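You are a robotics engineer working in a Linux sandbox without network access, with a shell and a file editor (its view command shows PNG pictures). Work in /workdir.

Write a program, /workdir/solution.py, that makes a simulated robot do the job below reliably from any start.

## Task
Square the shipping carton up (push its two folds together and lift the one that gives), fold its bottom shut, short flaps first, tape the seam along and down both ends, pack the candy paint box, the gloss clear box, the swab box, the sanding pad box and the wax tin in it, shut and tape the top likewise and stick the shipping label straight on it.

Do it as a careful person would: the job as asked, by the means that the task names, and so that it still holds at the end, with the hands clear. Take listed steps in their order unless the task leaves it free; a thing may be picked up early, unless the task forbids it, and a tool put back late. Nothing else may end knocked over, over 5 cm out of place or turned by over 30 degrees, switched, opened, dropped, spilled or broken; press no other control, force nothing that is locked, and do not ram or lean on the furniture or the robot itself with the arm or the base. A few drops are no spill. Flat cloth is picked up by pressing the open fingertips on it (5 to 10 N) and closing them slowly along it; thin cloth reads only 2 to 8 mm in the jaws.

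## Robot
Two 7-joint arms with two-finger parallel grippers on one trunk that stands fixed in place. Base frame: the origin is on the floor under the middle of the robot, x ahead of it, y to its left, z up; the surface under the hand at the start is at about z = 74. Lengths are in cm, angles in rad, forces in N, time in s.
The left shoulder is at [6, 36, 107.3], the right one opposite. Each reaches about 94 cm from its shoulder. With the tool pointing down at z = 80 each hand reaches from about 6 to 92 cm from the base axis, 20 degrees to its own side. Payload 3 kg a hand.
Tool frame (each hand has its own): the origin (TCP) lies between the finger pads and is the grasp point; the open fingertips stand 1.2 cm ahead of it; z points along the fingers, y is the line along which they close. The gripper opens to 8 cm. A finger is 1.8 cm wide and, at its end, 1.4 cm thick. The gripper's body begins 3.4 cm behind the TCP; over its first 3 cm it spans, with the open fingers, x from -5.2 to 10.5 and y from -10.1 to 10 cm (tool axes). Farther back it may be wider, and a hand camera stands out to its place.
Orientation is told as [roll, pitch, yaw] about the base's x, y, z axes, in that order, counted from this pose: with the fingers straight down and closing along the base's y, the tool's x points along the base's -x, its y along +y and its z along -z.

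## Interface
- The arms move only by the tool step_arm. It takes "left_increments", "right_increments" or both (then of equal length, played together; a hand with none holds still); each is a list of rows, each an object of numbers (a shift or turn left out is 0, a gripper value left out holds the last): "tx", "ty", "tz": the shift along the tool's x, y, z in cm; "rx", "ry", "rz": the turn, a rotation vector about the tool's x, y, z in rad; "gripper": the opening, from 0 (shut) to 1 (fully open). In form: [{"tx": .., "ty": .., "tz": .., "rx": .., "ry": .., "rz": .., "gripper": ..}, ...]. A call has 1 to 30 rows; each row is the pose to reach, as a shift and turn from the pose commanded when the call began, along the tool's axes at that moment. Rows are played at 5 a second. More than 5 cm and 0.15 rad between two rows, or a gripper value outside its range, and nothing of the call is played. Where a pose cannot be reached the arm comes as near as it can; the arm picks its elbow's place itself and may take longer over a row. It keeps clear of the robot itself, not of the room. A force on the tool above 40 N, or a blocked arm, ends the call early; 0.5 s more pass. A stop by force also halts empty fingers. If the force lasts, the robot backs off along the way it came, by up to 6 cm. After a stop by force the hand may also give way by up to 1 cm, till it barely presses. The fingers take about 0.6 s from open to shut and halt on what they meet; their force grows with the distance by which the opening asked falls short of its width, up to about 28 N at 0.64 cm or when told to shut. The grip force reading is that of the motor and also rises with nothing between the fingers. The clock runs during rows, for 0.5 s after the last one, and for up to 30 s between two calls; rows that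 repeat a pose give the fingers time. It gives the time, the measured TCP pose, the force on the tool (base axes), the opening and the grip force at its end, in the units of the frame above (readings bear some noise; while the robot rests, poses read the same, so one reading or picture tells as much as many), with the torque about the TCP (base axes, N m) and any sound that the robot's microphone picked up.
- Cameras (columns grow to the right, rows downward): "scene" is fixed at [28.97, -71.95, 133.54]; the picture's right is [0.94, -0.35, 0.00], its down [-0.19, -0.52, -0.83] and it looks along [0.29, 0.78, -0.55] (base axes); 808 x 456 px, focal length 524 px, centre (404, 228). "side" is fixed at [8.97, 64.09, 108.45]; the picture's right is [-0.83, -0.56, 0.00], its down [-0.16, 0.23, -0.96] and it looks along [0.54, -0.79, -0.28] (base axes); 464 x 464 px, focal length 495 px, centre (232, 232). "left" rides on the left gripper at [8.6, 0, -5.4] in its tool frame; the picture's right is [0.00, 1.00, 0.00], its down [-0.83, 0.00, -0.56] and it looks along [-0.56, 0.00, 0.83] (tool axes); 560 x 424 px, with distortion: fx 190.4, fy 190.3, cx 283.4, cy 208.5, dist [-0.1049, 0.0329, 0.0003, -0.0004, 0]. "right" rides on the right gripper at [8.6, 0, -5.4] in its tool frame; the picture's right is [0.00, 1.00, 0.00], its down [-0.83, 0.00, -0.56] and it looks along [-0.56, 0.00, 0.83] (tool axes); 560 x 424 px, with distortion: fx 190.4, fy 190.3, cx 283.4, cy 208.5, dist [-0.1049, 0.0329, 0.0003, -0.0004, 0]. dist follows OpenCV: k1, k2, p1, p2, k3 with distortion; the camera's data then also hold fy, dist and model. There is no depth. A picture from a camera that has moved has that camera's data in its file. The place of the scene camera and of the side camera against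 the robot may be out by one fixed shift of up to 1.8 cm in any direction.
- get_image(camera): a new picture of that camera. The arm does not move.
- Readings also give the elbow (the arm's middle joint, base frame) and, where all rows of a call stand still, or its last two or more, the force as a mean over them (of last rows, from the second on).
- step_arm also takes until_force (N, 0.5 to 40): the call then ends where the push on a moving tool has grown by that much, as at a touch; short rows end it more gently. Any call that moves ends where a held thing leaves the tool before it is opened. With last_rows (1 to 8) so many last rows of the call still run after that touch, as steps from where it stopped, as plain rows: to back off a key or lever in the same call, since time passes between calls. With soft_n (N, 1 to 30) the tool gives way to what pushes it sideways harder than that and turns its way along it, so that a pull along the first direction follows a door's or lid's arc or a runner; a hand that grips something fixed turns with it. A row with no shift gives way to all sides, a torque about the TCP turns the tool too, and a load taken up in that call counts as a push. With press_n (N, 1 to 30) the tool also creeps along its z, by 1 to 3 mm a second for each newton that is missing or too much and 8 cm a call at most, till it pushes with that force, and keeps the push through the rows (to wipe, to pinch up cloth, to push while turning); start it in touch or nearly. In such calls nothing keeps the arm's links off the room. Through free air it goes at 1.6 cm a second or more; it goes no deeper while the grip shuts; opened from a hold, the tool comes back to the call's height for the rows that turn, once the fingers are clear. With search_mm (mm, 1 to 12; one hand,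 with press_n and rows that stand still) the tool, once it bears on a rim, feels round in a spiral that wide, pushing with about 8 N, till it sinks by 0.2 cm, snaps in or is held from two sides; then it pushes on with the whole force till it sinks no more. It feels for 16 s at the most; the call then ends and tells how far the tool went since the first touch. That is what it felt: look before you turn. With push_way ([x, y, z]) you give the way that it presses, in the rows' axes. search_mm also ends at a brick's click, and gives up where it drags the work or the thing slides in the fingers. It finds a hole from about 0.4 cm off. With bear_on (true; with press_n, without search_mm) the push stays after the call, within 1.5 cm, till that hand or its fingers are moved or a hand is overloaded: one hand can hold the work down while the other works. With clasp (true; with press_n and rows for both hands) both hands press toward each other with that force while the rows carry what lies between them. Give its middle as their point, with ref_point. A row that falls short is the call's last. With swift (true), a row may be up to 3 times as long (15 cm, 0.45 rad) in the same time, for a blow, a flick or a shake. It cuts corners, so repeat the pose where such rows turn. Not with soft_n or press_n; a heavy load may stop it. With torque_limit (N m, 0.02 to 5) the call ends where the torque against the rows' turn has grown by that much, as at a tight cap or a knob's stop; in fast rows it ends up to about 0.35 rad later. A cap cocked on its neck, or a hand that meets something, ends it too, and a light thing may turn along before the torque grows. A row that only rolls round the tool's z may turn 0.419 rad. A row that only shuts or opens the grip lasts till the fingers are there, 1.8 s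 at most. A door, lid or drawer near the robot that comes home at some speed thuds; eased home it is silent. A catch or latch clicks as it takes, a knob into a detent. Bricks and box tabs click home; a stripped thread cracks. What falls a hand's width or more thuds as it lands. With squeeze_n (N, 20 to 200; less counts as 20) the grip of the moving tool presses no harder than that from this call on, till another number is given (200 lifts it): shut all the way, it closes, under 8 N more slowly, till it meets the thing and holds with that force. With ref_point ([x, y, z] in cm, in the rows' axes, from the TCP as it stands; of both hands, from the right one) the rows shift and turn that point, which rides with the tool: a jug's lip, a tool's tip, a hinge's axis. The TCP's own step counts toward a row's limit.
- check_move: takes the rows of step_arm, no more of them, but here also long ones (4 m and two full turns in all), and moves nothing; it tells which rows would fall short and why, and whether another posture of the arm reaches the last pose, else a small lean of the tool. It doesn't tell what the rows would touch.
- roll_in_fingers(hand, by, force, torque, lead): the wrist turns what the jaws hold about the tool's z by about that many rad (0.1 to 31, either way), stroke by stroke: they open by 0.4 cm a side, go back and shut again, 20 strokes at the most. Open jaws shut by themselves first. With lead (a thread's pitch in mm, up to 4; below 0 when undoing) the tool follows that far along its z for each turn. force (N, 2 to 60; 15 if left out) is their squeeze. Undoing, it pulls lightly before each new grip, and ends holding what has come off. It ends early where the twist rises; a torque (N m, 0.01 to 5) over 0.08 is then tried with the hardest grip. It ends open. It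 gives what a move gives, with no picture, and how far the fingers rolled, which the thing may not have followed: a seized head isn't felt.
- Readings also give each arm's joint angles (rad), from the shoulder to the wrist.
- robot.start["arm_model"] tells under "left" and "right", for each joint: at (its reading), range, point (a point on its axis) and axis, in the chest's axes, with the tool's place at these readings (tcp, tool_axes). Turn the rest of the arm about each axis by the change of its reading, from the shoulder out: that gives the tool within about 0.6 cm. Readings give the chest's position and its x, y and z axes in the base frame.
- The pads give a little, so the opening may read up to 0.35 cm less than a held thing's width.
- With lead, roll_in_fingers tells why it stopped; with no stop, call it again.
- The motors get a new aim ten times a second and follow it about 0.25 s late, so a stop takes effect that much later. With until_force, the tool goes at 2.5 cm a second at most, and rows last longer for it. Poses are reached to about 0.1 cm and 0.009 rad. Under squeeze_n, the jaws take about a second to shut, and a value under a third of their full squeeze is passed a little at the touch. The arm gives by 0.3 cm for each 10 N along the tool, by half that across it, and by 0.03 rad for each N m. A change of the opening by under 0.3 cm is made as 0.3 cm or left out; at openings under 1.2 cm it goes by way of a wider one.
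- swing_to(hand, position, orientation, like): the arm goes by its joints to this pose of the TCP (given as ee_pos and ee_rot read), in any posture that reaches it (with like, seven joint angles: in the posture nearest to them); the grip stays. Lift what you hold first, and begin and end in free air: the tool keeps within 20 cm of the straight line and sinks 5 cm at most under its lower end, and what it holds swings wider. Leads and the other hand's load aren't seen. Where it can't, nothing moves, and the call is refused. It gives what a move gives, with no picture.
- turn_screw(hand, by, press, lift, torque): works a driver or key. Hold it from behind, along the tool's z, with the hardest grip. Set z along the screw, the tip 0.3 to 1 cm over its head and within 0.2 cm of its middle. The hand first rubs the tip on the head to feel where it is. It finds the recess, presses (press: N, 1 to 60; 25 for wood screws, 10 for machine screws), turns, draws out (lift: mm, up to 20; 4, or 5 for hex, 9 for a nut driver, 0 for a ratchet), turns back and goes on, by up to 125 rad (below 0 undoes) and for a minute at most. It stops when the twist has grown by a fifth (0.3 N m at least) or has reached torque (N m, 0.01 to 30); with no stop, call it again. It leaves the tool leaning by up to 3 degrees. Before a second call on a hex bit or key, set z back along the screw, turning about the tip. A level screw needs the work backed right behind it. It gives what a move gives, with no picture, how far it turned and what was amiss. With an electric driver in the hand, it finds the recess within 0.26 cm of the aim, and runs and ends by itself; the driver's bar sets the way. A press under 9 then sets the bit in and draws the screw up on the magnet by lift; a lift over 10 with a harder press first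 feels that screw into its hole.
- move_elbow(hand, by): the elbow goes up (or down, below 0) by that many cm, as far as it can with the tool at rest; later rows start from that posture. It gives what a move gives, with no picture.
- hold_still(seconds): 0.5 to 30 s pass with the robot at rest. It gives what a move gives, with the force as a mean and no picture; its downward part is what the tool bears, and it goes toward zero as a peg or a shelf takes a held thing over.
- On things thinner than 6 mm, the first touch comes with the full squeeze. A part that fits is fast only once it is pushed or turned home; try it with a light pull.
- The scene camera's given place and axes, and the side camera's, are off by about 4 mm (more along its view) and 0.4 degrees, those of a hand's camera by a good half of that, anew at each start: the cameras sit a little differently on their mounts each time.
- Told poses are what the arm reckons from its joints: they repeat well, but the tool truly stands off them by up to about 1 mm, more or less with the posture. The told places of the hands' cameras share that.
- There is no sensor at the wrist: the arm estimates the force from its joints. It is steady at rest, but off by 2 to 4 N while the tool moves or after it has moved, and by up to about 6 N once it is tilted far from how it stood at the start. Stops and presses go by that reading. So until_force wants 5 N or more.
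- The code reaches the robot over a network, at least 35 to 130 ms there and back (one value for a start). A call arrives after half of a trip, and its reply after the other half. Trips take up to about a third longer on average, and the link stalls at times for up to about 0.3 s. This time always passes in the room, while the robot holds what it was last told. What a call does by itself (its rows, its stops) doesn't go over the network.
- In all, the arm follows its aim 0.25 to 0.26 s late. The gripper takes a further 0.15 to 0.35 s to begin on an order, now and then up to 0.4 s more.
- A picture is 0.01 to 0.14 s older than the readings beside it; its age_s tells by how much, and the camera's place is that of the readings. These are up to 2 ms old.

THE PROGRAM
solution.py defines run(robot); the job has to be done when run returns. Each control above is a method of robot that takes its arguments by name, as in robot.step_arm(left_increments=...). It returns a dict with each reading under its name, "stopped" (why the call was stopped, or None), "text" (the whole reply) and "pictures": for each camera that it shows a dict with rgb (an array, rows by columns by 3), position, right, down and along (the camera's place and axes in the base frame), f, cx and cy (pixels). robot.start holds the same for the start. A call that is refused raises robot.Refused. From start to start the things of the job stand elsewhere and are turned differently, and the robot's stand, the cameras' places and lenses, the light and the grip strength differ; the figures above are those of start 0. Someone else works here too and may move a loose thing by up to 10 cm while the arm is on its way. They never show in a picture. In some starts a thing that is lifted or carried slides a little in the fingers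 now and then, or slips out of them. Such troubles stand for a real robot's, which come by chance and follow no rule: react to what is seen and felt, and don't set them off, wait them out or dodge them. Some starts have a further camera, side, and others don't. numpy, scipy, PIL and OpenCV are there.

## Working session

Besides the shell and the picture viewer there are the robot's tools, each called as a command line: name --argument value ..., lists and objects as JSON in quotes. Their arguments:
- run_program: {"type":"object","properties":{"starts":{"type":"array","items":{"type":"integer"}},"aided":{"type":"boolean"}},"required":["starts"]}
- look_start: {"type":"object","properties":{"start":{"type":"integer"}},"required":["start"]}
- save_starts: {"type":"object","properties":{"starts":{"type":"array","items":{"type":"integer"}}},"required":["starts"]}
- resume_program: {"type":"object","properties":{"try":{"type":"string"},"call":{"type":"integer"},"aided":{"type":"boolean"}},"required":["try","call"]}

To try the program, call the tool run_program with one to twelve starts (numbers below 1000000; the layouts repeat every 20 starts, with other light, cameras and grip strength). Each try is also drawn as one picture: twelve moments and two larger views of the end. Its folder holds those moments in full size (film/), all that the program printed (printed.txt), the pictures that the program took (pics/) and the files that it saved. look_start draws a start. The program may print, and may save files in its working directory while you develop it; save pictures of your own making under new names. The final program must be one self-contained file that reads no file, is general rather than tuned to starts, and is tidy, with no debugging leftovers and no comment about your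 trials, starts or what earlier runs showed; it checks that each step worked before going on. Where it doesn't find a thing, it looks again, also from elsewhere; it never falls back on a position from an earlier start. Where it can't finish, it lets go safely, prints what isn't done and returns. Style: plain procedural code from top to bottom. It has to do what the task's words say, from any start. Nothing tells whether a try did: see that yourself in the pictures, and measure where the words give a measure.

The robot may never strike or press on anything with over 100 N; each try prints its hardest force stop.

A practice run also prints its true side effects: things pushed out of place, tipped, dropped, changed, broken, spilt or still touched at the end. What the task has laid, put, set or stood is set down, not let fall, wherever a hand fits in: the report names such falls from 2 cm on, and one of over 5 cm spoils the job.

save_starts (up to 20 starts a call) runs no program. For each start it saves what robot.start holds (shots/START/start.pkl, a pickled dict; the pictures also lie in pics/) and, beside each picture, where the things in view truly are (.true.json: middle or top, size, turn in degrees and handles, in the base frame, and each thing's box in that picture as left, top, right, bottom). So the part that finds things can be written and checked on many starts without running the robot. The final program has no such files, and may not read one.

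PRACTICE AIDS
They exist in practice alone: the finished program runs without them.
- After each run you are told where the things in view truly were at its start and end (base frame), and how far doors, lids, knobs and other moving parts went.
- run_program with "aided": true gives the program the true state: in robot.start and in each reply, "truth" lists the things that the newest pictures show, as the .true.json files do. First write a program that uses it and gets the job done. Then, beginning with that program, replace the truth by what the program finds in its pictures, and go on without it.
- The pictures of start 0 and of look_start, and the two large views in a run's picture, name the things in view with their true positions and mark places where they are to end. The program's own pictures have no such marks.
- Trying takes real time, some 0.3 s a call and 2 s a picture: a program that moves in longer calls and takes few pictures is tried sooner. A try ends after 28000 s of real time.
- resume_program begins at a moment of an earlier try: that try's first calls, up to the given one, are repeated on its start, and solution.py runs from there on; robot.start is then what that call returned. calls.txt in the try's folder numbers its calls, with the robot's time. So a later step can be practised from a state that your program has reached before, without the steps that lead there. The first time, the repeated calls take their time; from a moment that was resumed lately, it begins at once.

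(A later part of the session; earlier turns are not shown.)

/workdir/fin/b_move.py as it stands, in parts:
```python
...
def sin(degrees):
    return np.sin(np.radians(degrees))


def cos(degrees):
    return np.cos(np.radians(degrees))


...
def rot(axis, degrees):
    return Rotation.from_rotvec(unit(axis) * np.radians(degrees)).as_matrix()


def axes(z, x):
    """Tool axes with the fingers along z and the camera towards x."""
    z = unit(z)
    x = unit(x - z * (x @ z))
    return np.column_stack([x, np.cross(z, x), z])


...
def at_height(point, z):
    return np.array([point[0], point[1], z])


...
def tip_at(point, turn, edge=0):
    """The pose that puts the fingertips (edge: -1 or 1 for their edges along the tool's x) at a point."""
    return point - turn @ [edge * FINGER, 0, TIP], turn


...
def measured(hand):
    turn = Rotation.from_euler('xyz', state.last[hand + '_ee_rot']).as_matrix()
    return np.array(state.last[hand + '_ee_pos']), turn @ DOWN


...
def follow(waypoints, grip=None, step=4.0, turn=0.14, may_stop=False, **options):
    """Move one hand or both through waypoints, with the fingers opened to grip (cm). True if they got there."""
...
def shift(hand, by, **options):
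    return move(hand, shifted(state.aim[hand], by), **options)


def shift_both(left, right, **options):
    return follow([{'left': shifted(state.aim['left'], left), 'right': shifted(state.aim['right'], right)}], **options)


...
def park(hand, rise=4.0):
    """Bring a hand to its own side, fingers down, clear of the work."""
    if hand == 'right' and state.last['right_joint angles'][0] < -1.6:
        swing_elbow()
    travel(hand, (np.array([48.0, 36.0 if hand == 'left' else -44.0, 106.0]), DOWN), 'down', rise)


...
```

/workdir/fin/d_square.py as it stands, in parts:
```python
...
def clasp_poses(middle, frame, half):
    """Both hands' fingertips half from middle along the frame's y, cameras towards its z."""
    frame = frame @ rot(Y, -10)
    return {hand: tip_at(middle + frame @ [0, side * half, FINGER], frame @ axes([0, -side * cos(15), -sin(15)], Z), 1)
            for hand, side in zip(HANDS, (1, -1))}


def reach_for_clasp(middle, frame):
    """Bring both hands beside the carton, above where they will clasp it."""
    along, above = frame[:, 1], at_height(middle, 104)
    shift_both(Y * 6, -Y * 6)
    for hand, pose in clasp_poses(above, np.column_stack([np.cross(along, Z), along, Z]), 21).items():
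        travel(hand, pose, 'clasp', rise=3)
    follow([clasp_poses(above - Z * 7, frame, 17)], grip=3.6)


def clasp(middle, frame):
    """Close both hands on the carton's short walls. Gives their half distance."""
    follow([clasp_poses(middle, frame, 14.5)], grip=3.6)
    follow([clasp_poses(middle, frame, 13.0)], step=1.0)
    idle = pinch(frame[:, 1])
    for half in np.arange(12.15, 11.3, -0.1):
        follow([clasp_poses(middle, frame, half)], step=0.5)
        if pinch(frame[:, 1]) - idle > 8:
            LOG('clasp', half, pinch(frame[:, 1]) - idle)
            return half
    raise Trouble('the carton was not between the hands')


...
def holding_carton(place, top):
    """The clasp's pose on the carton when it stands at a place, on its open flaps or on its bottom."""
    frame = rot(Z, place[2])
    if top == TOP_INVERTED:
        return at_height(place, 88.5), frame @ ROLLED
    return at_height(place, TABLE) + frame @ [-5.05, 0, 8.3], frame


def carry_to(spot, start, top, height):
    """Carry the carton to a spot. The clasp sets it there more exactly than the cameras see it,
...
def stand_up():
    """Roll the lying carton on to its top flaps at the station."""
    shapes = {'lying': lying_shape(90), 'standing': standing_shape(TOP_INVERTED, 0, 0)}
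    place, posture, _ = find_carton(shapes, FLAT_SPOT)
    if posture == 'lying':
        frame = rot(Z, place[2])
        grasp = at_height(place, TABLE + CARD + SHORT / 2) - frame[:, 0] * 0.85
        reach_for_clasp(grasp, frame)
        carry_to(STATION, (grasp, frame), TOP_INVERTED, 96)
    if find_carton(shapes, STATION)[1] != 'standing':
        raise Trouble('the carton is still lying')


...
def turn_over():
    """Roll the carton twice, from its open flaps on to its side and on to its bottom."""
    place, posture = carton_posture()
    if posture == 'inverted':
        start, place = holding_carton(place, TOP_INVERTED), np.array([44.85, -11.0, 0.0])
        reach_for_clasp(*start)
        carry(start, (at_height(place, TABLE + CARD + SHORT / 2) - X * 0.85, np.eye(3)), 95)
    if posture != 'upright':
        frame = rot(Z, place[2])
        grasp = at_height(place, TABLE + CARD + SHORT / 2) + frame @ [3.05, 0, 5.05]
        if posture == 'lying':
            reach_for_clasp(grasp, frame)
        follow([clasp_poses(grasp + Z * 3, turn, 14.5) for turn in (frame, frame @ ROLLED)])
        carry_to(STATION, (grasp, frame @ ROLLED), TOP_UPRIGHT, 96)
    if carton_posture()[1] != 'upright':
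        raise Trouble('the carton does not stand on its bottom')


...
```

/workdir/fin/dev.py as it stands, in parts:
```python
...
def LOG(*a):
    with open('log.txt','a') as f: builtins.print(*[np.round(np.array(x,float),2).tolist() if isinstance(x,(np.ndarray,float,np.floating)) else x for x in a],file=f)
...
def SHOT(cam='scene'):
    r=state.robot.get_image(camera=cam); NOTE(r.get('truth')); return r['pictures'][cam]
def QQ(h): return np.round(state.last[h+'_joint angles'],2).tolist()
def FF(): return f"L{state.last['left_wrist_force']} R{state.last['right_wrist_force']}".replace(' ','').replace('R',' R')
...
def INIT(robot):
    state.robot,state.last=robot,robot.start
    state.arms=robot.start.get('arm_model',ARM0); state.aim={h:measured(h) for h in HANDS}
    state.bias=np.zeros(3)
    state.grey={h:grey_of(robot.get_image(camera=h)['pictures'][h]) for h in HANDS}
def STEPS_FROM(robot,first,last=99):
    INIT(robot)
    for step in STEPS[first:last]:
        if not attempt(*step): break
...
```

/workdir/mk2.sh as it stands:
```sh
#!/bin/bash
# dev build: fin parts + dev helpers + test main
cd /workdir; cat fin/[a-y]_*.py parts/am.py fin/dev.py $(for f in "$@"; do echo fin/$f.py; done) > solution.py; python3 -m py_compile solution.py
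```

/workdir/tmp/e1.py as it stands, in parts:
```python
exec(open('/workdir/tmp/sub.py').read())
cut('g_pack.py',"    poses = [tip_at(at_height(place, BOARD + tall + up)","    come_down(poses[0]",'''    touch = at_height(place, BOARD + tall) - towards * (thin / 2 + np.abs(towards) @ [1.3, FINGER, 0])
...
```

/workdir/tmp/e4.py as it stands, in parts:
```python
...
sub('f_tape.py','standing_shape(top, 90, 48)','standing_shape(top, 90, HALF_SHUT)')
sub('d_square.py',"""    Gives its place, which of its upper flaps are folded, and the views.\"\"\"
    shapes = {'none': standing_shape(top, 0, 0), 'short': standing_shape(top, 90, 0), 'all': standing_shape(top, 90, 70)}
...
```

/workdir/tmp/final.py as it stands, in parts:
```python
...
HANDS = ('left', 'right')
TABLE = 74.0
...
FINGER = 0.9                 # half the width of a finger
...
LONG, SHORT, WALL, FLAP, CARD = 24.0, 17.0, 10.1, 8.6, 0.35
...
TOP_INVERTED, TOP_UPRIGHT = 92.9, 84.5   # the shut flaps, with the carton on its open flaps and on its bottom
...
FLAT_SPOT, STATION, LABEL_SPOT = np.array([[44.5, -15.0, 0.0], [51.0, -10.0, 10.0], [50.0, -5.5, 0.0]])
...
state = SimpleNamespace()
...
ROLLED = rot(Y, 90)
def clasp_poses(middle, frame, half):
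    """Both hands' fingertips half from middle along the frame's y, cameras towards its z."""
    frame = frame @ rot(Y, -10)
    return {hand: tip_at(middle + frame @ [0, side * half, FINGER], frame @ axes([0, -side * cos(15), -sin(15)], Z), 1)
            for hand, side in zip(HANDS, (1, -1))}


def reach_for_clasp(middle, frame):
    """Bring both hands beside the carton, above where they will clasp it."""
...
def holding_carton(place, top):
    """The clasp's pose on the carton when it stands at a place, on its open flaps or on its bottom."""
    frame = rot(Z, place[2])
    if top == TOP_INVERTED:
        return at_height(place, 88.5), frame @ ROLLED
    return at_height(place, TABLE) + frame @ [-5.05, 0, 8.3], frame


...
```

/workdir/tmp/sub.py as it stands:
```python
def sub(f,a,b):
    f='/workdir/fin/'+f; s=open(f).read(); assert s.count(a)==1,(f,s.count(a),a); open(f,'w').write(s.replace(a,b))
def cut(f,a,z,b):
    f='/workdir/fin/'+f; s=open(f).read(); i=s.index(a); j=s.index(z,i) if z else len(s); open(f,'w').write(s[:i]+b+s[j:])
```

View /workdir/tmp/o.png

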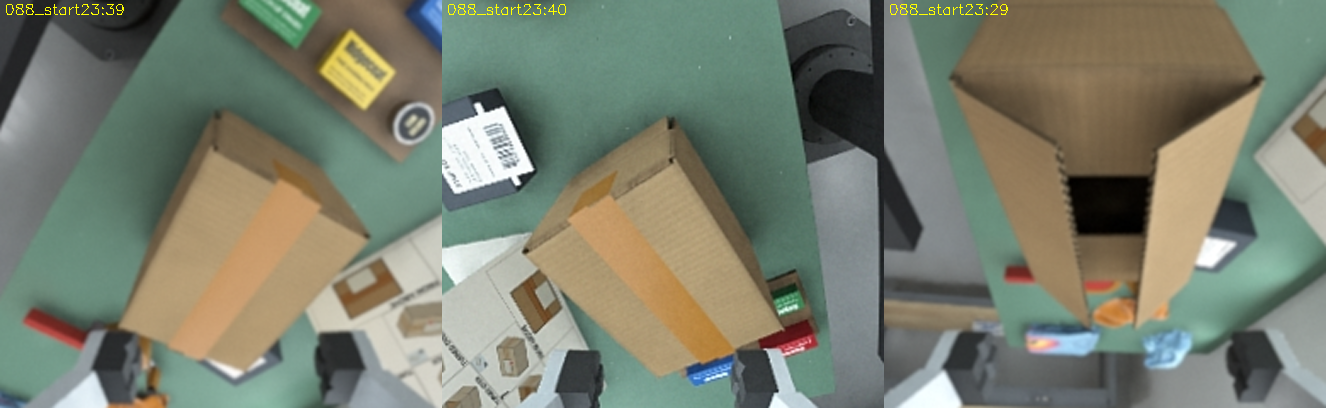

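```bash
cd /workdir; cat > fin/t2.py <<'E'
def probe(tag,middle,frame):
    reach_for_clasp(middle+Z*3,frame)
    follow([clasp_poses(middle+Z*5,frame,14.5)],grip=3.6)
    for h in ('right','left'):
        ok=shift(h,-Z*10,step=0.4,until_force=6,may_stop=True)
        LOG(tag,h,ok,'margin',clasp_poses(middle,frame,14.5)[h][0][2]-measured(h)[0][2],measured(h)[0],FF(),state.last[h+'_ft_torque'],QQ(h))
    for cam in ('scene','side','right'):
        try: cv2.imwrite(f'{tag}_{cam}.png',SHOT(cam)['rgb'][:,:,::-1])
        except Exception: pass
    shift_both(Z*15,Z*15)
    for h in HANDS: park(h)
def main(robot):
    INIT(robot)
    for h in HANDS: park(h)
    probe('first',*holding_carton(np.array([51.8,-9.5,11.2]),TOP_INVERTED))
    probe('second',np.array([44.85+3.05,-11,TABLE+CARD+SHORT/2+5.05]),ROLLED)
E
./mk2.sh t2
```

```text
(no output)
```

run_program --starts '[23,28]' --aided true

```text
start 23: the program ran to its end; ended at 67 s after 44 calls; force stops 0; side effects: none; picture: runs/089_start23/film.png
truly, at the start (base frame, cm): shipping carton middle [46.2, -11.1, 74.2], turned -90.0 degrees; candy paint box middle [38.7, 23.3, 76.7], turned 7.0 degrees; shipping carton inside top [41.8, -11.1, 82.8], turned -90.0 degrees; gloss clear box middle [54.6, 25.4, 76.7], turned 7.0 degrees; swab box middle [38.5, 13.2, 75.9], turned 7.0 degrees; sanding pad box middle [49.7, 14.7, 76.3], turned 7.0 degrees; wax tin middle [60.0, 16.0, 76.1], turned -83.0 degrees; shipping label middle [67.9, -29.1, 81.5], turned -97.0 degrees; shipping carton back top flap middle [55.8, -28.0, 75.2], turned to 0.0 degrees (shut 90.0, open 0.0); label feeder middle [70.5, -29.4, 77.7], turned -97.0 degrees; shipping carton back wall middle [46.4, -28.1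, 75.2], turned to 178.0 degrees (shut 90.0, open 0.0); shipping carton right wall middle [46.4, -31.6, 74.5], turned to 2.0 degrees (shut 90.0, open 0.0); shipping carton front top flap middle [55.6, -11.0, 74.2], turned to 0.0 degrees (shut 90.0, open 0.0); goods board middle [48.3, 19.0, 74.4], turned -83.0 degrees; shipping carton left top flap middle [55.2, -7.5, 74.9], turned to 0.0 degrees (shut 90.0, open 0.0); red tape gun middle [50.7, -47.6, 76.9], turned 4.0 degrees
truly, at the end (base frame, cm): shipping carton middle [46.2, -11.1, 74.2], turned -90.0 degrees; candy paint box middle [38.7, 23.3, 76.7], turned 7.0 degrees; shipping carton inside top [41.8, -11.1, 82.8], turned -90.0 degrees; gloss clear box middle [54.6, 25.4, 76.7], turned 7.0 degrees; swab box middle [38.5, 13.2, 75.9], turned 7.0 degrees; sanding pad box middle [49.7, 14.7, 76.3], turned 7.0 degrees; wax tin middle [60.0, 16.0, 76.1], turned -83.0 degrees; shipping label middle [67.9, -29.1, 81.5], turned -97.0 degrees; red tape gun middle [50.7, -47.6, 76.9], turned 4.0 degrees; shipping carton back wall middle [46.4, -28.0, 75.2], turned to 178.0 degrees (shut 90.0, open 0.0); shipping carton right bottom flap middle [37.4, -31.6, 74.5], turned to -0.0 degrees (shut 90.0, open 0.0); shipping carton back top flap middle [55.8, -28.0, 75.2], turned to 0.0 degrees (shut 90.0, open 0.0); goods board middle [48.3, 19.0, 74.4], turned -83.0 degrees; shipping carton back bottom flap middle [37.0, -28.1, 75.2], turned to 0.0 degrees (shut 90.0, open 0.0); label feeder middle [70.5, -29.4, 77.7], turned -97.0 degrees; polishing cloth middle [68.8, -67.4, 75.7], its own corners [[69.7, -68.2, 74.1], [74.2, -58.8, 74.1], [71.4, -60.2, 77.4], [61.4, -80.5, 74.1]], 26% lying open
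truly, parts that move: shipping carton back top flap turns from 90 (shut) to 0 (open) degrees: 0 at the start, 0 to 0 on the way, 0 at the end; shipping carton back wall turns from 90 (shut) to 0 (open) degrees: 178 at the start, 178 to 178 on the way, 178 at the end; shipping carton right wall turns from 90 (shut) to 0 (open) degrees: 2 at the start, 2 to 2 on the way, 2 at the end; shipping carton front top flap turns from 90 (shut) to 0 (open) degrees: 0 at the start, 0 to 0 on the way, 0 at the end; shipping carton left top flap turns from 90 (shut) to 0 (open) degrees: 0 at the start, 0 to 0 on the way, 0 at the end; shipping carton right bottom flap turns from 90 (shut) to 0 (open) degrees: -0 at the start, -0 to -0 on the way, -0 at the end; shipping carton back bottom flap turns from 90 (shut) to 0 (open) degrees: 0 at the start, 0 to 0 on the way, 0 at the end; shipping carton left wall turns from 90 (shut) to 0 (open) degrees: 2 at the start, 2 to 2 on the way, 2 at the end

start 28: the program ran to its end; ended at 72 s after 44 calls; force stops 0; side effects: none; picture: runs/089_start28/film.png
truly, at the start (base frame, cm): shipping carton middle [43.8, -7.2, 74.2], turned -95.0 degrees; candy paint box middle [42.5, 24.7, 76.7], turned 1.0 degrees; shipping carton inside top [39.4, -6.8, 82.8], turned -95.0 degrees; gloss clear box middle [58.5, 24.8, 76.7], turned 1.0 degrees; swab box middle [41.1, 14.6, 75.9], turned 1.0 degrees; sanding pad box middle [52.4, 14.8, 76.3], turned 1.0 degrees; wax tin middle [62.8, 14.9, 76.1], turned -89.0 degrees; shipping label middle [71.5, -27.8, 81.5], turned -78.0 degrees; label feeder middle [74.0, -27.3, 77.7], turned -78.0 degrees; goods board middle [51.5, 19.2, 74.4], turned -89.0 degrees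; shipping carton back top flap middle [51.6, -25.0, 75.2], turned to 0.0 degrees (shut 90.0, open 0.0); shipping carton right top flap middle [50.9, -28.5, 74.5], turned to -0.0 degrees (shut 90.0, open 0.0); red tape gun middle [50.0, -45.2, 76.9], turned 11.0 degrees; shipping carton back wall middle [42.2, -24.1, 75.2], turned to 178.0 degrees (shut 90.0, open 0.0); shipping carton right wall middle [41.9, -27.7, 74.5], turned to 2.0 degrees (shut 90.0, open 0.0); shipping carton front top flap middle [53.1, -8.1, 74.2], turned to 0.0 degrees (shut 90.0, open 0.0)
truly, at the end (base frame, cm): shipping carton middle [43.8, -7.2, 74.2], turned -95.0 degrees; candy paint box middle [42.5, 24.7, 76.7], turned 1.0 degrees; shipping carton inside top [39.4, -6.8, 82.8], turned -95.0 degrees; gloss clear box middle [58.5, 24.8, 76.7], turned 1.0 degrees; swab box middle [41.1, 14.6, 75.9], turned 1.0 degrees; sanding pad box middle [52.4, 14.8, 76.3], turned 1.0 degrees; wax tin middle [62.8, 14.9, 76.1], turned -89.0 degrees; shipping label middle [71.5, -27.8, 81.5], turned -78.0 degrees; red tape gun middle [49.9, -45.4, 76.9], turned 9.0 degrees; shipping carton right top flap middle [50.9, -28.5, 74.5], turned to -0.0 degrees (shut 90.0, open 0.0); goods board middle [51.5, 19.2, 74.4], turned -89.0 degrees; shipping carton right wall middle [41.9, -27.7, 74.5], turned to 2.0 degrees (shut 90.0, open 0.0); shipping carton back top flap middle [51.6, -25.0, 75.2], turned to 0.0 degrees (shut 90.0, open 0.0); shipping carton back wall middle [42.2, -24.1, 75.2], turned to 178.0 degrees (shut 90.0, open 0.0); shipping carton right bottom flap middle [33.0, -26.8, 74.5], turned to -0.0 degrees (shut 90.0, open 0.0); shipping carton back bottom flap middle [32.9, -23.3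, 75.2], turned to 0.0 degrees (shut 90.0, open 0.0)
truly, parts that move: shipping carton back top flap turns from 90 (shut) to 0 (open) degrees: 0 at the start, 0 to 0 on the way, 0 at the end; shipping carton right top flap turns from 90 (shut) to 0 (open) degrees: -0 at the start, -0 to -0 on the way, -0 at the end; shipping carton back wall turns from 90 (shut) to 0 (open) degrees: 178 at the start, 178 to 178 on the way, 178 at the end; shipping carton right wall turns from 90 (shut) to 0 (open) degrees: 2 at the start, 2 to 2 on the way, 2 at the end; shipping carton front top flap turns from 90 (shut) to 0 (open) degrees: 0 at the start, 0 to 0 on the way, 0 at the end; shipping carton right bottom flap turns from 90 (shut) to 0 (open) degrees: -0 at the start, -0 to -0 on the way, -0 at the end; shipping carton back bottom flap turns from 90 (shut) to 0 (open) degrees: 0 at the start, 0 to 0 on the way, 0 at the end; shipping carton left wall turns from 90 (shut) to 0 (open) degrees: 2 at the start, 2 to 2 on the way, 2 at the end
```

```bash
cd /workdir; grep -h "^first\|^second\|EXC" runs/089*/log.txt | cut -c1-220; python3 - <<'E'
import cv2,numpy as np,glob
rows=[]
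for r,t in (('23','first'),('28','second')):
    a=cv2.imread(f'runs/089_start{r}/{t}_scene.png'); b=cv2.imread(f'runs/089_start{r}/{t}_right.png')
    rows.append(np.hstack([a[:456],cv2.resize(b,(602,456))]))
cv2.imwrite('tmp/o.png',np.vstack(rows))
E
```

```text
first right False margin -1.89 [55.23, -24.99, 90.45] L[0.7,-1.3,1.3] R[1.7,3.6,1.3] [-0.07, -0.05, 0.01] [0.08, 0.72, -0.28, 1.83, 1.13, 1.98, 1.84]
first left False margin 0.95 [49.11, 6.17, 87.61] L[-0.6,-1.0,4.2] R[1.4,3.5,0.9] [0.38, -0.15, 0.1] [0.29, 0.51, -0.07, 2.31, 1.73, 1.5, 1.72]
second right False margin 3.01 [48.25, -26.94, 84.95] L[2.0,0.3,0.8] R[1.7,3.4,2.5] [-0.09, -0.11, 0.19] [0.02, 0.67, -0.27, 2.14, 1.17, 1.82, 1.65]
second left False margin 0.34 [48.12, 4.85, 87.62] L[1.7,-0.6,3.2] R[1.0,3.4,2.8] [0.46, -0.27, -0.1] [0.27, 0.56, -0.04, 2.21, 1.55, 1.55, 1.77]
first right False margin 4.67 [55.26, -25.03, 83.89] L[-3.1,0.7,3.6] R[-0.3,-0.1,2.9] [-0.15, -0.22, -0.2] [0.06, 0.87, -0.25, 1.75, 1.13, 1.95, 1.78]
first left False margin 0.98 [49.1, 6.14, 87.58] L[-2.3,1.3,7.6] R[-0.7,-1.2,2.7] [0.64, -0.12, 0.32] [0.28, 0.52, -0.05, 2.31, 1.72, 1.5, 1.72]
second right False margin -0.49 [48.29, -26.91, 88.45] L[-1.8,0.6,4.0] R[-0.5,-0.1,2.5] [-0.15, 0.0, -0.19] [0.04, 0.58, -0.3, 2.18, 1.17, 1.84, 1.7]
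second left False margin 0.42 [48.23, 4.92, 87.54] L[-2.7,1.1,5.4] R[-0.8,0.0,2.1] [0.52, -0.18, 0.41] [0.26, 0.57, -0.03, 2.2, 1.54, 1.54, 1.77]
```

View /workdir/tmp/o.png

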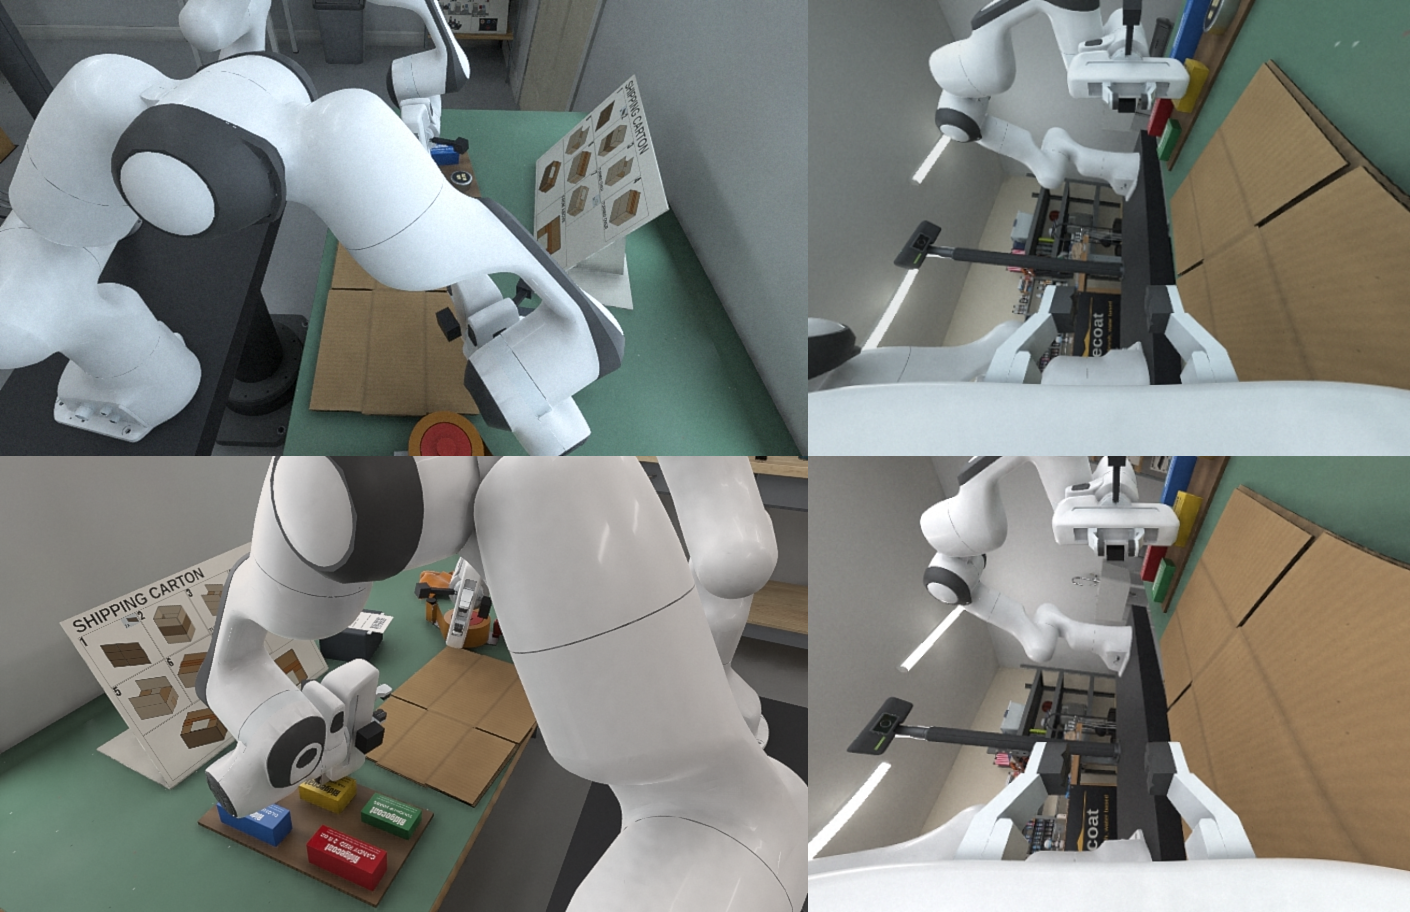

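```bash
cd /workdir; python3 - <<'E'
exec(open('/workdir/tmp/sub.py').read())
f='d_square.py'
sub(f,'''    """Both hands' fingertips half from middle along the frame's y, cameras towards its z."""
    frame = frame @ rot(Y, -10)
    return {hand: tip_at(middle + frame @ [0, side * half, FINGER], frame @ axes([0, -side * cos(15), -sin(15)], Z), 1)
''','''    """Both hands' fingertips half from middle along the frame's y, cameras towards its z, wrists clear of the bench."""
    tilt, frame = 3 + 12 * frame[2, 2], frame @ rot(Y, -10)
    return {hand: tip_at(middle + frame @ [0, side * half, FINGER], frame @ axes([0, -side * cos(tilt), -sin(tilt)], Z), 1)
''')
sub(f,"frame, 17)], grip=3.6)","frame, 17)], grip=2.4)")
sub(f,"frame, 14.5)], grip=3.6)","frame, 14.5)], grip=2.4)")
sub(f,"- idle > 8:","- idle > 10:")
sub(f,"return at_height(place, 88.5), frame @ ROLLED","return at_height(place, 90.2), frame @ ROLLED")
sub(f,"frame @ [-5.05, 0, 8.3], frame","frame @ [-6.4, 0, 8.3], frame")
sub(f,"- frame[:, 0] * 0.85","- frame[:, 0] * 2.55")
sub(f,"carry_to(STATION, (grasp, frame), TOP_INVERTED, 96)","carry_to(STATION, (grasp, frame), TOP_INVERTED, 97)")
sub(f,"- X * 0.85, np.eye(3)), 95)","- X * 2.55, np.eye(3)), 97)")
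sub(f,"frame @ [3.05, 0, 5.05]","frame @ [3.05, 0, 6.4]")
sub(f,"TOP_UPRIGHT, 96)","TOP_UPRIGHT, 97)")
E
python3 - <<'E'
import re
s=open('/workdir/fin/t2.py').read()
s=s.replace("grip=3.6","grip=2.4").replace("SHORT/2+5.05","SHORT/2+6.4")
s=s.replace("    probe('second'","    probe('first2',*holding_carton(np.array([52.8,-11,13]),TOP_INVERTED))\n    probe('second'")
s+="    STEPS_FROM(robot,0,5)\n"
open('/workdir/fin/t2.py','w').write(s)
E
./mk2.sh t2
```

```text
(no output)
```

run_program --starts '[23,28]' --aided true

```text
start 23: the program ran to its end; ended at 728 s after 350 calls; force stops 0; side effects: none; picture: runs/090_start23/film.png
truly, at the start (base frame, cm): shipping carton middle [46.2, -11.1, 74.2], turned -90.0 degrees; candy paint box middle [38.7, 23.3, 76.7], turned 7.0 degrees; shipping carton inside top [41.8, -11.1, 82.8], turned -90.0 degrees; gloss clear box middle [54.6, 25.4, 76.7], turned 7.0 degrees; swab box middle [38.5, 13.2, 75.9], turned 7.0 degrees; sanding pad box middle [49.7, 14.7, 76.3], turned 7.0 degrees; wax tin middle [60.0, 16.0, 76.1], turned -83.0 degrees; shipping label middle [67.9, -29.1, 81.5], turned -97.0 degrees; shipping carton back top flap middle [55.8, -28.0, 75.2], turned to 0.0 degrees (shut 90.0, open 0.0); label feeder middle [70.5, -29.4, 77.7], turned -97.0 degrees; shipping carton back wall middle [46.4, -28.1, 75.2], turned to 178.0 degrees (shut 90.0, open 0.0); shipping carton right wall middle [46.4, -31.6, 74.5], turned to 2.0 degrees (shut 90.0, open 0.0); shipping carton front top flap middle [55.6, -11.0, 74.2], turned to 0.0 degrees (shut 90.0, open 0.0); goods board middle [48.3, 19.0, 74.4], turned -83.0 degrees; shipping carton left top flap middle [55.2, -7.5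, 74.9], turned to 0.0 degrees (shut 90.0, open 0.0); red tape gun middle [50.7, -47.6, 76.9], turned 4.0 degrees
truly, at the end (base frame, cm): shipping carton middle [59.6, -8.3, 79.2], turned -81.0 degrees; candy paint box middle [38.7, 23.3, 76.7], turned 7.0 degrees; shipping carton inside top [51.0, -9.7, 74.8], turned -81.0 degrees; gloss clear box middle [54.6, 25.4, 76.7], turned 7.0 degrees; swab box middle [38.5, 13.2, 75.9], turned 7.0 degrees; sanding pad box middle [49.7, 14.7, 76.3], turned 7.0 degrees; wax tin middle [60.0, 16.0, 76.1], turned -83.0 degrees; shipping label middle [67.9, -29.1, 81.5], turned -97.0 degrees; shipping carton right top flap middle [53.0, -21.9, 88.2], turned to 0.0 degrees (shut 90.0, open 0.0); shipping carton left top flap middle [49.1, 2.2, 88.2], turned to 0.0 degrees (shut 90.0, open 0.0); shipping carton back top flap middle [42.6, -11.5, 88.6], turned to 1.1 degrees (shut 90.0, open 0.0); shipping carton front top flap middle [59.5, -8.3, 88.6], turned to 0.8 degrees (shut 90.0, open 0.0); shipping carton right wall middle [53.0, -21.9, 79.2], turned to 88.6 degrees (shut 90.0, open 0.0); shipping carton left wall middle [49.0, 2.2, 79.2], turned to 88.6 degrees (shut 90.0, open 0.0); shipping carton back wall middle [42.5, -11.5, 79.2], turned to 91.4 degrees (shut 90.0, open 0.0); shipping carton right bottom flap middle [52.2, -17.6, 74.6], turned to 90.0 degrees (shut 90.0, open 0.0)
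truly, parts that move: shipping carton back top flap turns from 90 (shut) to 0 (open) degrees: 0 at the start, 0 to 1.2 on the way, 1.1 at the end; shipping carton back wall turns from 90 (shut) to 0 (open) degrees: 178 at the start, 45 to 178 on the way, 91.4 at the end; shipping carton right wall turns from 90 (shut) to 0 (open) degrees: 2 at the start, 2 to 90.2 on the way, 88.6 at the end; shipping carton front top flap turns from 90 (shut) to 0 (open) degrees: 0 at the start, 0 to 0.8 on the way, 0.8 at the end; shipping carton left top flap turns from 90 (shut) to 0 (open) degrees: 0 at the start, 0 to 0 on the way, 0 at the end; shipping carton right bottom flap turns from 90 (shut) to 0 (open) degrees: -0 at the start, -0 to 148.4 on the way, 90 at the end; shipping carton back bottom flap turns from 90 (shut) to 0 (open) degrees: 0 at the start, 0 to 90.3 on the way, 90.2 at the end; shipping carton left wall turns from 90 (shut) to 0 (open) degrees: 2 at the start, 2 to 135 on the way, 88.6 at the end

start 28: the program ran to its end; ended at 794 s after 378 calls; force stops 0; side effects: none; picture: runs/090_start28/film.png
truly, at the start (base frame, cm): shipping carton middle [43.8, -7.2, 74.2], turned -95.0 degrees; candy paint box middle [42.5, 24.7, 76.7], turned 1.0 degrees; shipping carton inside top [39.4, -6.8, 82.8], turned -95.0 degrees; gloss clear box middle [58.5, 24.8, 76.7], turned 1.0 degrees; swab box middle [41.1, 14.6, 75.9], turned 1.0 degrees; sanding pad box middle [52.4, 14.8, 76.3], turned 1.0 degrees; wax tin middle [62.8, 14.9, 76.1], turned -89.0 degrees; shipping label middle [71.5, -27.8, 81.5], turned -78.0 degrees; label feeder middle [74.0, -27.3, 77.7], turned -78.0 degrees; goods board middle [51.5, 19.2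, 74.4], turned -89.0 degrees; shipping carton back top flap middle [51.6, -25.0, 75.2], turned to 0.0 degrees (shut 90.0, open 0.0); shipping carton right top flap middle [50.9, -28.5, 74.5], turned to -0.0 degrees (shut 90.0, open 0.0); red tape gun middle [50.0, -45.2, 76.9], turned 11.0 degrees; shipping carton back wall middle [42.2, -24.1, 75.2], turned to 178.0 degrees (shut 90.0, open 0.0); shipping carton right wall middle [41.9, -27.7, 74.5], turned to 2.0 degrees (shut 90.0, open 0.0); shipping carton front top flap middle [53.1, -8.1, 74.2], turned to 0.0 degrees (shut 90.0, open 0.0)
truly, at the end (base frame, cm): shipping carton middle [59.7, -8.3, 79.2], turned -81.0 degrees; candy paint box middle [42.5, 24.7, 76.7], turned 1.0 degrees; shipping carton inside top [51.1, -9.7, 74.8], turned -81.0 degrees; gloss clear box middle [58.5, 24.8, 76.7], turned 1.0 degrees; swab box middle [41.1, 14.6, 75.9], turned 1.0 degrees; sanding pad box middle [52.4, 14.8, 76.3], turned 1.0 degrees; wax tin middle [62.8, 14.9, 76.1], turned -89.0 degrees; shipping label middle [71.5, -27.8, 81.5], turned -78.0 degrees; shipping carton right top flap middle [53.1, -21.9, 88.2], turned to 0.0 degrees (shut 90.0, open 0.0); shipping carton left top flap middle [49.3, 2.0, 88.2], turned to 1.5 degrees (shut 90.0, open 0.0); shipping carton back top flap middle [42.7, -11.5, 88.6], turned to 1.4 degrees (shut 90.0, open 0.0); shipping carton front top flap middle [59.6, -8.3, 88.6], turned to 1.3 degrees (shut 90.0, open 0.0); shipping carton right wall middle [53.0, -22.0, 79.2], turned to 88.3 degrees (shut 90.0, open 0.0); shipping carton left wall middle [49.3, 2.1, 79.2], turned to 88.3 degrees (shut 90.0, open 0.0); shipping carton back wall middle [42.6, -11.5, 79.2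], turned to 91.7 degrees (shut 90.0, open 0.0); shipping carton right bottom flap middle [52.3, -17.7, 74.6], turned to 89.9 degrees (shut 90.0, open 0.0)
truly, parts that move: shipping carton back top flap turns from 90 (shut) to 0 (open) degrees: 0 at the start, 0 to 1.7 on the way, 1.4 at the end; shipping carton right top flap turns from 90 (shut) to 0 (open) degrees: -0 at the start, -0 to -0 on the way, 0 at the end; shipping carton back wall turns from 90 (shut) to 0 (open) degrees: 178 at the start, 45 to 178 on the way, 91.7 at the end; shipping carton right wall turns from 90 (shut) to 0 (open) degrees: 2 at the start, 2 to 135 on the way, 88.3 at the end; shipping carton front top flap turns from 90 (shut) to 0 (open) degrees: 0 at the start, 0 to 1.3 on the way, 1.3 at the end; shipping carton right bottom flap turns from 90 (shut) to 0 (open) degrees: -0 at the start, -0 to 152.2 on the way, 89.9 at the end; shipping carton back bottom flap turns from 90 (shut) to 0 (open) degrees: 0 at the start, 0 to 90.3 on the way, 90.2 at the end; shipping carton left wall turns from 90 (shut) to 0 (open) degrees: 2 at the start, 2 to 135 on the way, 88.3 at the end
Trouble while trying to turn the carton over: the carton does not stand on its bottom
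```

```bash
cd /workdir; grep -h "^first\|^second" runs/090*/log.txt | cut -c1-200; for r in runs/090*; do awk '/## stand/,/## fold/;/## turn/,/## end/' $r/log.txt | grep -v "tape shows" | cut -c1-170; done
```

```text
first right True margin 5.0 [54.95, -24.88, 85.21] L[0.9,-0.5,1.3] R[0.1,3.9,1.2] [0.03, -0.05, 0.06] [0.05, 0.78, -0.26, 1.93, 1.28, 1.88, 1.76]
first left False margin 2.29 [48.82, 6.01, 87.92] L[1.1,0.2,1.2] R[-0.1,3.9,1.2] [0.11, -0.2, 0.02] [0.32, 0.46, -0.06, 2.43, 1.97, 1.48, 1.64]
first2 right True margin 4.99 [56.34, -26.38, 85.22] L[1.9,-0.4,1.5] R[-0.1,4.2,2.5] [-0.05, -0.19, 0.19] [0.02, 0.82, -0.26, 1.84, 1.25, 1.92, 1.79]
first2 left False margin 2.38 [49.36, 4.42, 87.83] L[1.6,-0.8,4.2] R[0.6,4.2,2.6] [0.4, -0.16, -0.01] [0.35, 0.47, -0.04, 2.41, 2.04, 1.45, 1.63]
second right False margin 4.15 [47.99, -26.75, 85.11] L[1.5,0.6,1.0] R[0.5,3.1,3.6] [-0.26, -0.09, -0.05] [0.01, 0.62, -0.28, 2.27, 1.34, 1.78, 1.61]
second left False margin 1.37 [48.01, 4.72, 87.89] L[1.1,0.3,1.7] R[0.3,3.0,3.5] [0.21, -0.2, 0.01] [0.26, 0.51, -0.01, 2.33, 1.77, 1.5, 1.69]
first right True margin 5.07 [54.95, -24.97, 85.14] L[-1.0,-0.7,4.3] R[0.0,0.4,3.2] [-0.13, -0.04, -0.07] [0.04, 0.78, -0.25, 1.93, 1.28, 1.88, 1.76]
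first left False margin 2.4 [48.76, 6.01, 87.81] L[-2.1,-0.8,4.7] R[-0.2,0.2,3.1] [0.49, -0.12, 0.3] [0.3, 0.46, -0.04, 2.43, 1.96, 1.47, 1.64]
first2 right True margin 4.96 [56.46, -26.32, 85.25] L[-1.9,0.5,3.3] R[-0.7,0.2,3.0] [-0.18, -0.09, -0.21] [0.02, 0.82, -0.26, 1.84, 1.26, 1.92, 1.78]
first2 left False margin 2.35 [49.27, 4.26, 87.86] L[-3.9,0.3,5.2] R[-0.6,-0.3,2.7] [0.56, 0.04, 0.28] [0.34, 0.47, -0.03, 2.41, 2.04, 1.45, 1.63]
second right False margin 4.27 [47.94, -26.75, 84.99] L[-1.2,0.3,5.5] R[-0.8,-1.1,4.8] [-0.35, -0.03, -0.17] [0.0, 0.62, -0.27, 2.27, 1.34, 1.78, 1.61]
second left False margin 1.39 [47.96, 4.63, 87.87] L[-3.5,1.3,6.5] R[-0.2,-0.9,3.8] [0.61, -0.1, 0.27] [0.29, 0.51, -0.03, 2.33, 1.77, 1.51, 1.69]
## stand it on its top flaps 273.7 call  
 v10 the carton lying [44.7,-18.5,-0.6] q .34 .31 err [0.4,-0.4,-0.3] [90.2] bB=0 bT=0 lB=0 lT=0 rB=-0
clasp 11.85 11.8
down L[-0.1,12.1,0.3] R[1.0,-8.3,0.1]
 v12 the carton (0, 0) [51.2,-9.9,8.7] q .39 .36 .27 .24 .27 .23 err [0.3,-0.0,-1.0] [87.5] bB=0 fB=0 lB=0 rB=-0 rT=0
bias [-0.2, -0.08, 1.04]
 v14 the carton standing [51.3,-9.9,8.7] q .23 .39 err [0.3,0.0,-1.0] [87.5] bB=0 fB=0 lB=0 rB=-0 rT=0
## fold the bottom shut 333.2 call  
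## turn the carton over 647.0 call  
 v40 the carton standing [52.2,-10.0,12.4] q .30 .29 err [0.4,0.2,-0.9] [88.6] bB=90 fB=90 lB=92 lT=0 rB=91
clasp 11.75 11.57
down L[-2.0,12.8,10.9] R[0.7,-10.5,9.8]
clasp 11.85 11.0
down L[-0.7,9.3,7.3] R[2.6,-8.3,4.4]
 v42 the carton (0, 0) [51.2,-9.7,9.1] q .34 .30 .21 .21 .24 .24 err [0.2,0.2,-0.4] [88.6] bT=1 fT=1 lT=0 rB=90 rT=0
bias [-0.19, -0.29, 0.97]
 v44 the carton standing [51.2,-9.7,9.1] q .34 .26 err [0.2,0.2,-0.4] [88.6] bT=1 fT=1 lT=0 rB=90 rT=0
## end 719.6
## stand it on its top flaps 277.4 call  
 v10 the carton lying [44.4,-18.8,-0.6] q .49 .30 err [0.0,-0.3,-0.3] [90.3] bB=0 bT=0 lB=0 lT=0 rB=0
clasp 11.95 10.8
down L[-4.3,10.4,3.4] R[0.3,-9.7,10.1]
 v12 the carton (0, 0) [51.2,-10.5,9.3] q .48 .42 .29 .29 .33 .24 err [0.2,-0.5,-0.9] [87.4] bB=0 fB=0 lB=0 rB=0 rT=0
bias [-0.12, 0.38, 0.57]
 v14 the carton standing [51.2,-10.5,9.3] q .24 .48 err [0.2,-0.5,-0.9] [87.4] bB=0 fB=0 lB=0 rB=0 rT=0
## fold the bottom shut 337.2 call  
## turn the carton over 656.8 call  
 v40 the carton lying [48.1,-11.1,11.7] q .38 .38 err [-3.3,-0.9,-0.7] [88.3] bB=90 fB=90 lB=90 lT=0 rB=92
clasp 11.85 10.64
down L[-5.6,11.1,7.8] R[-0.1,-11.3,8.1]
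 v42 the carton (90, 0) [50.1,-10.1,9.4] q .30 .33 .24 .26 .30 .29 err [3.7,0.8,-0.5] [88.3] bB=90 bT=2 lB=90 rB=90 rT=0
bias [0.73, 0.18, 0.59]
 v44 the carton lying [46.5,-10.9,9.5] q .31 .44 err [0.1,-0.0,-0.4] [88.3] bB=90 bT=2 lB=90 rB=90 rT=0
EXC turn_over:raise Trouble('the carton does not stand on its bo < attempt:step(*arguments) Trouble('the carton does not stand on its bottom')
    713.5 left [42.25, 0.16, 113.01] [0.4, -0.16, 0.35, 2.09, 0.06, 1.2, -0.12] w6.03 right [46.22, -22.5, 113.02] [0.25, -0.42, 0.07, 2.35, 0.03, 1.21, -0.91] w5.98 L[1.
## turn the carton over 733.6 call  
 v46 the carton lying [46.5,-11.0,9.7] q .31 .45 err [0.1,-0.1,-0.2] [88.3] bB=90 bT=2 lB=90 rB=90 rT=0
clasp 11.95 10.28
down L[-2.3,11.2,9.6] R[0.5,-9.3,9.1]
 v48 the carton (0, 0) [51.2,-10.0,8.7] q .40 .36 .24 .26 .30 .26 err [0.1,-0.1,-0.0] [88.3] bT=1 fT=1 lT=2 rB=90 rT=0
bias [-0.06, 0.06, 1.16]
 v50 the carton standing [51.2,-10.0,8.7] q .40 .36 err [0.1,-0.1,-0.0] [88.3] bT=1 fT=1 lT=2 rB=90 rT=0
## end 785.4
```

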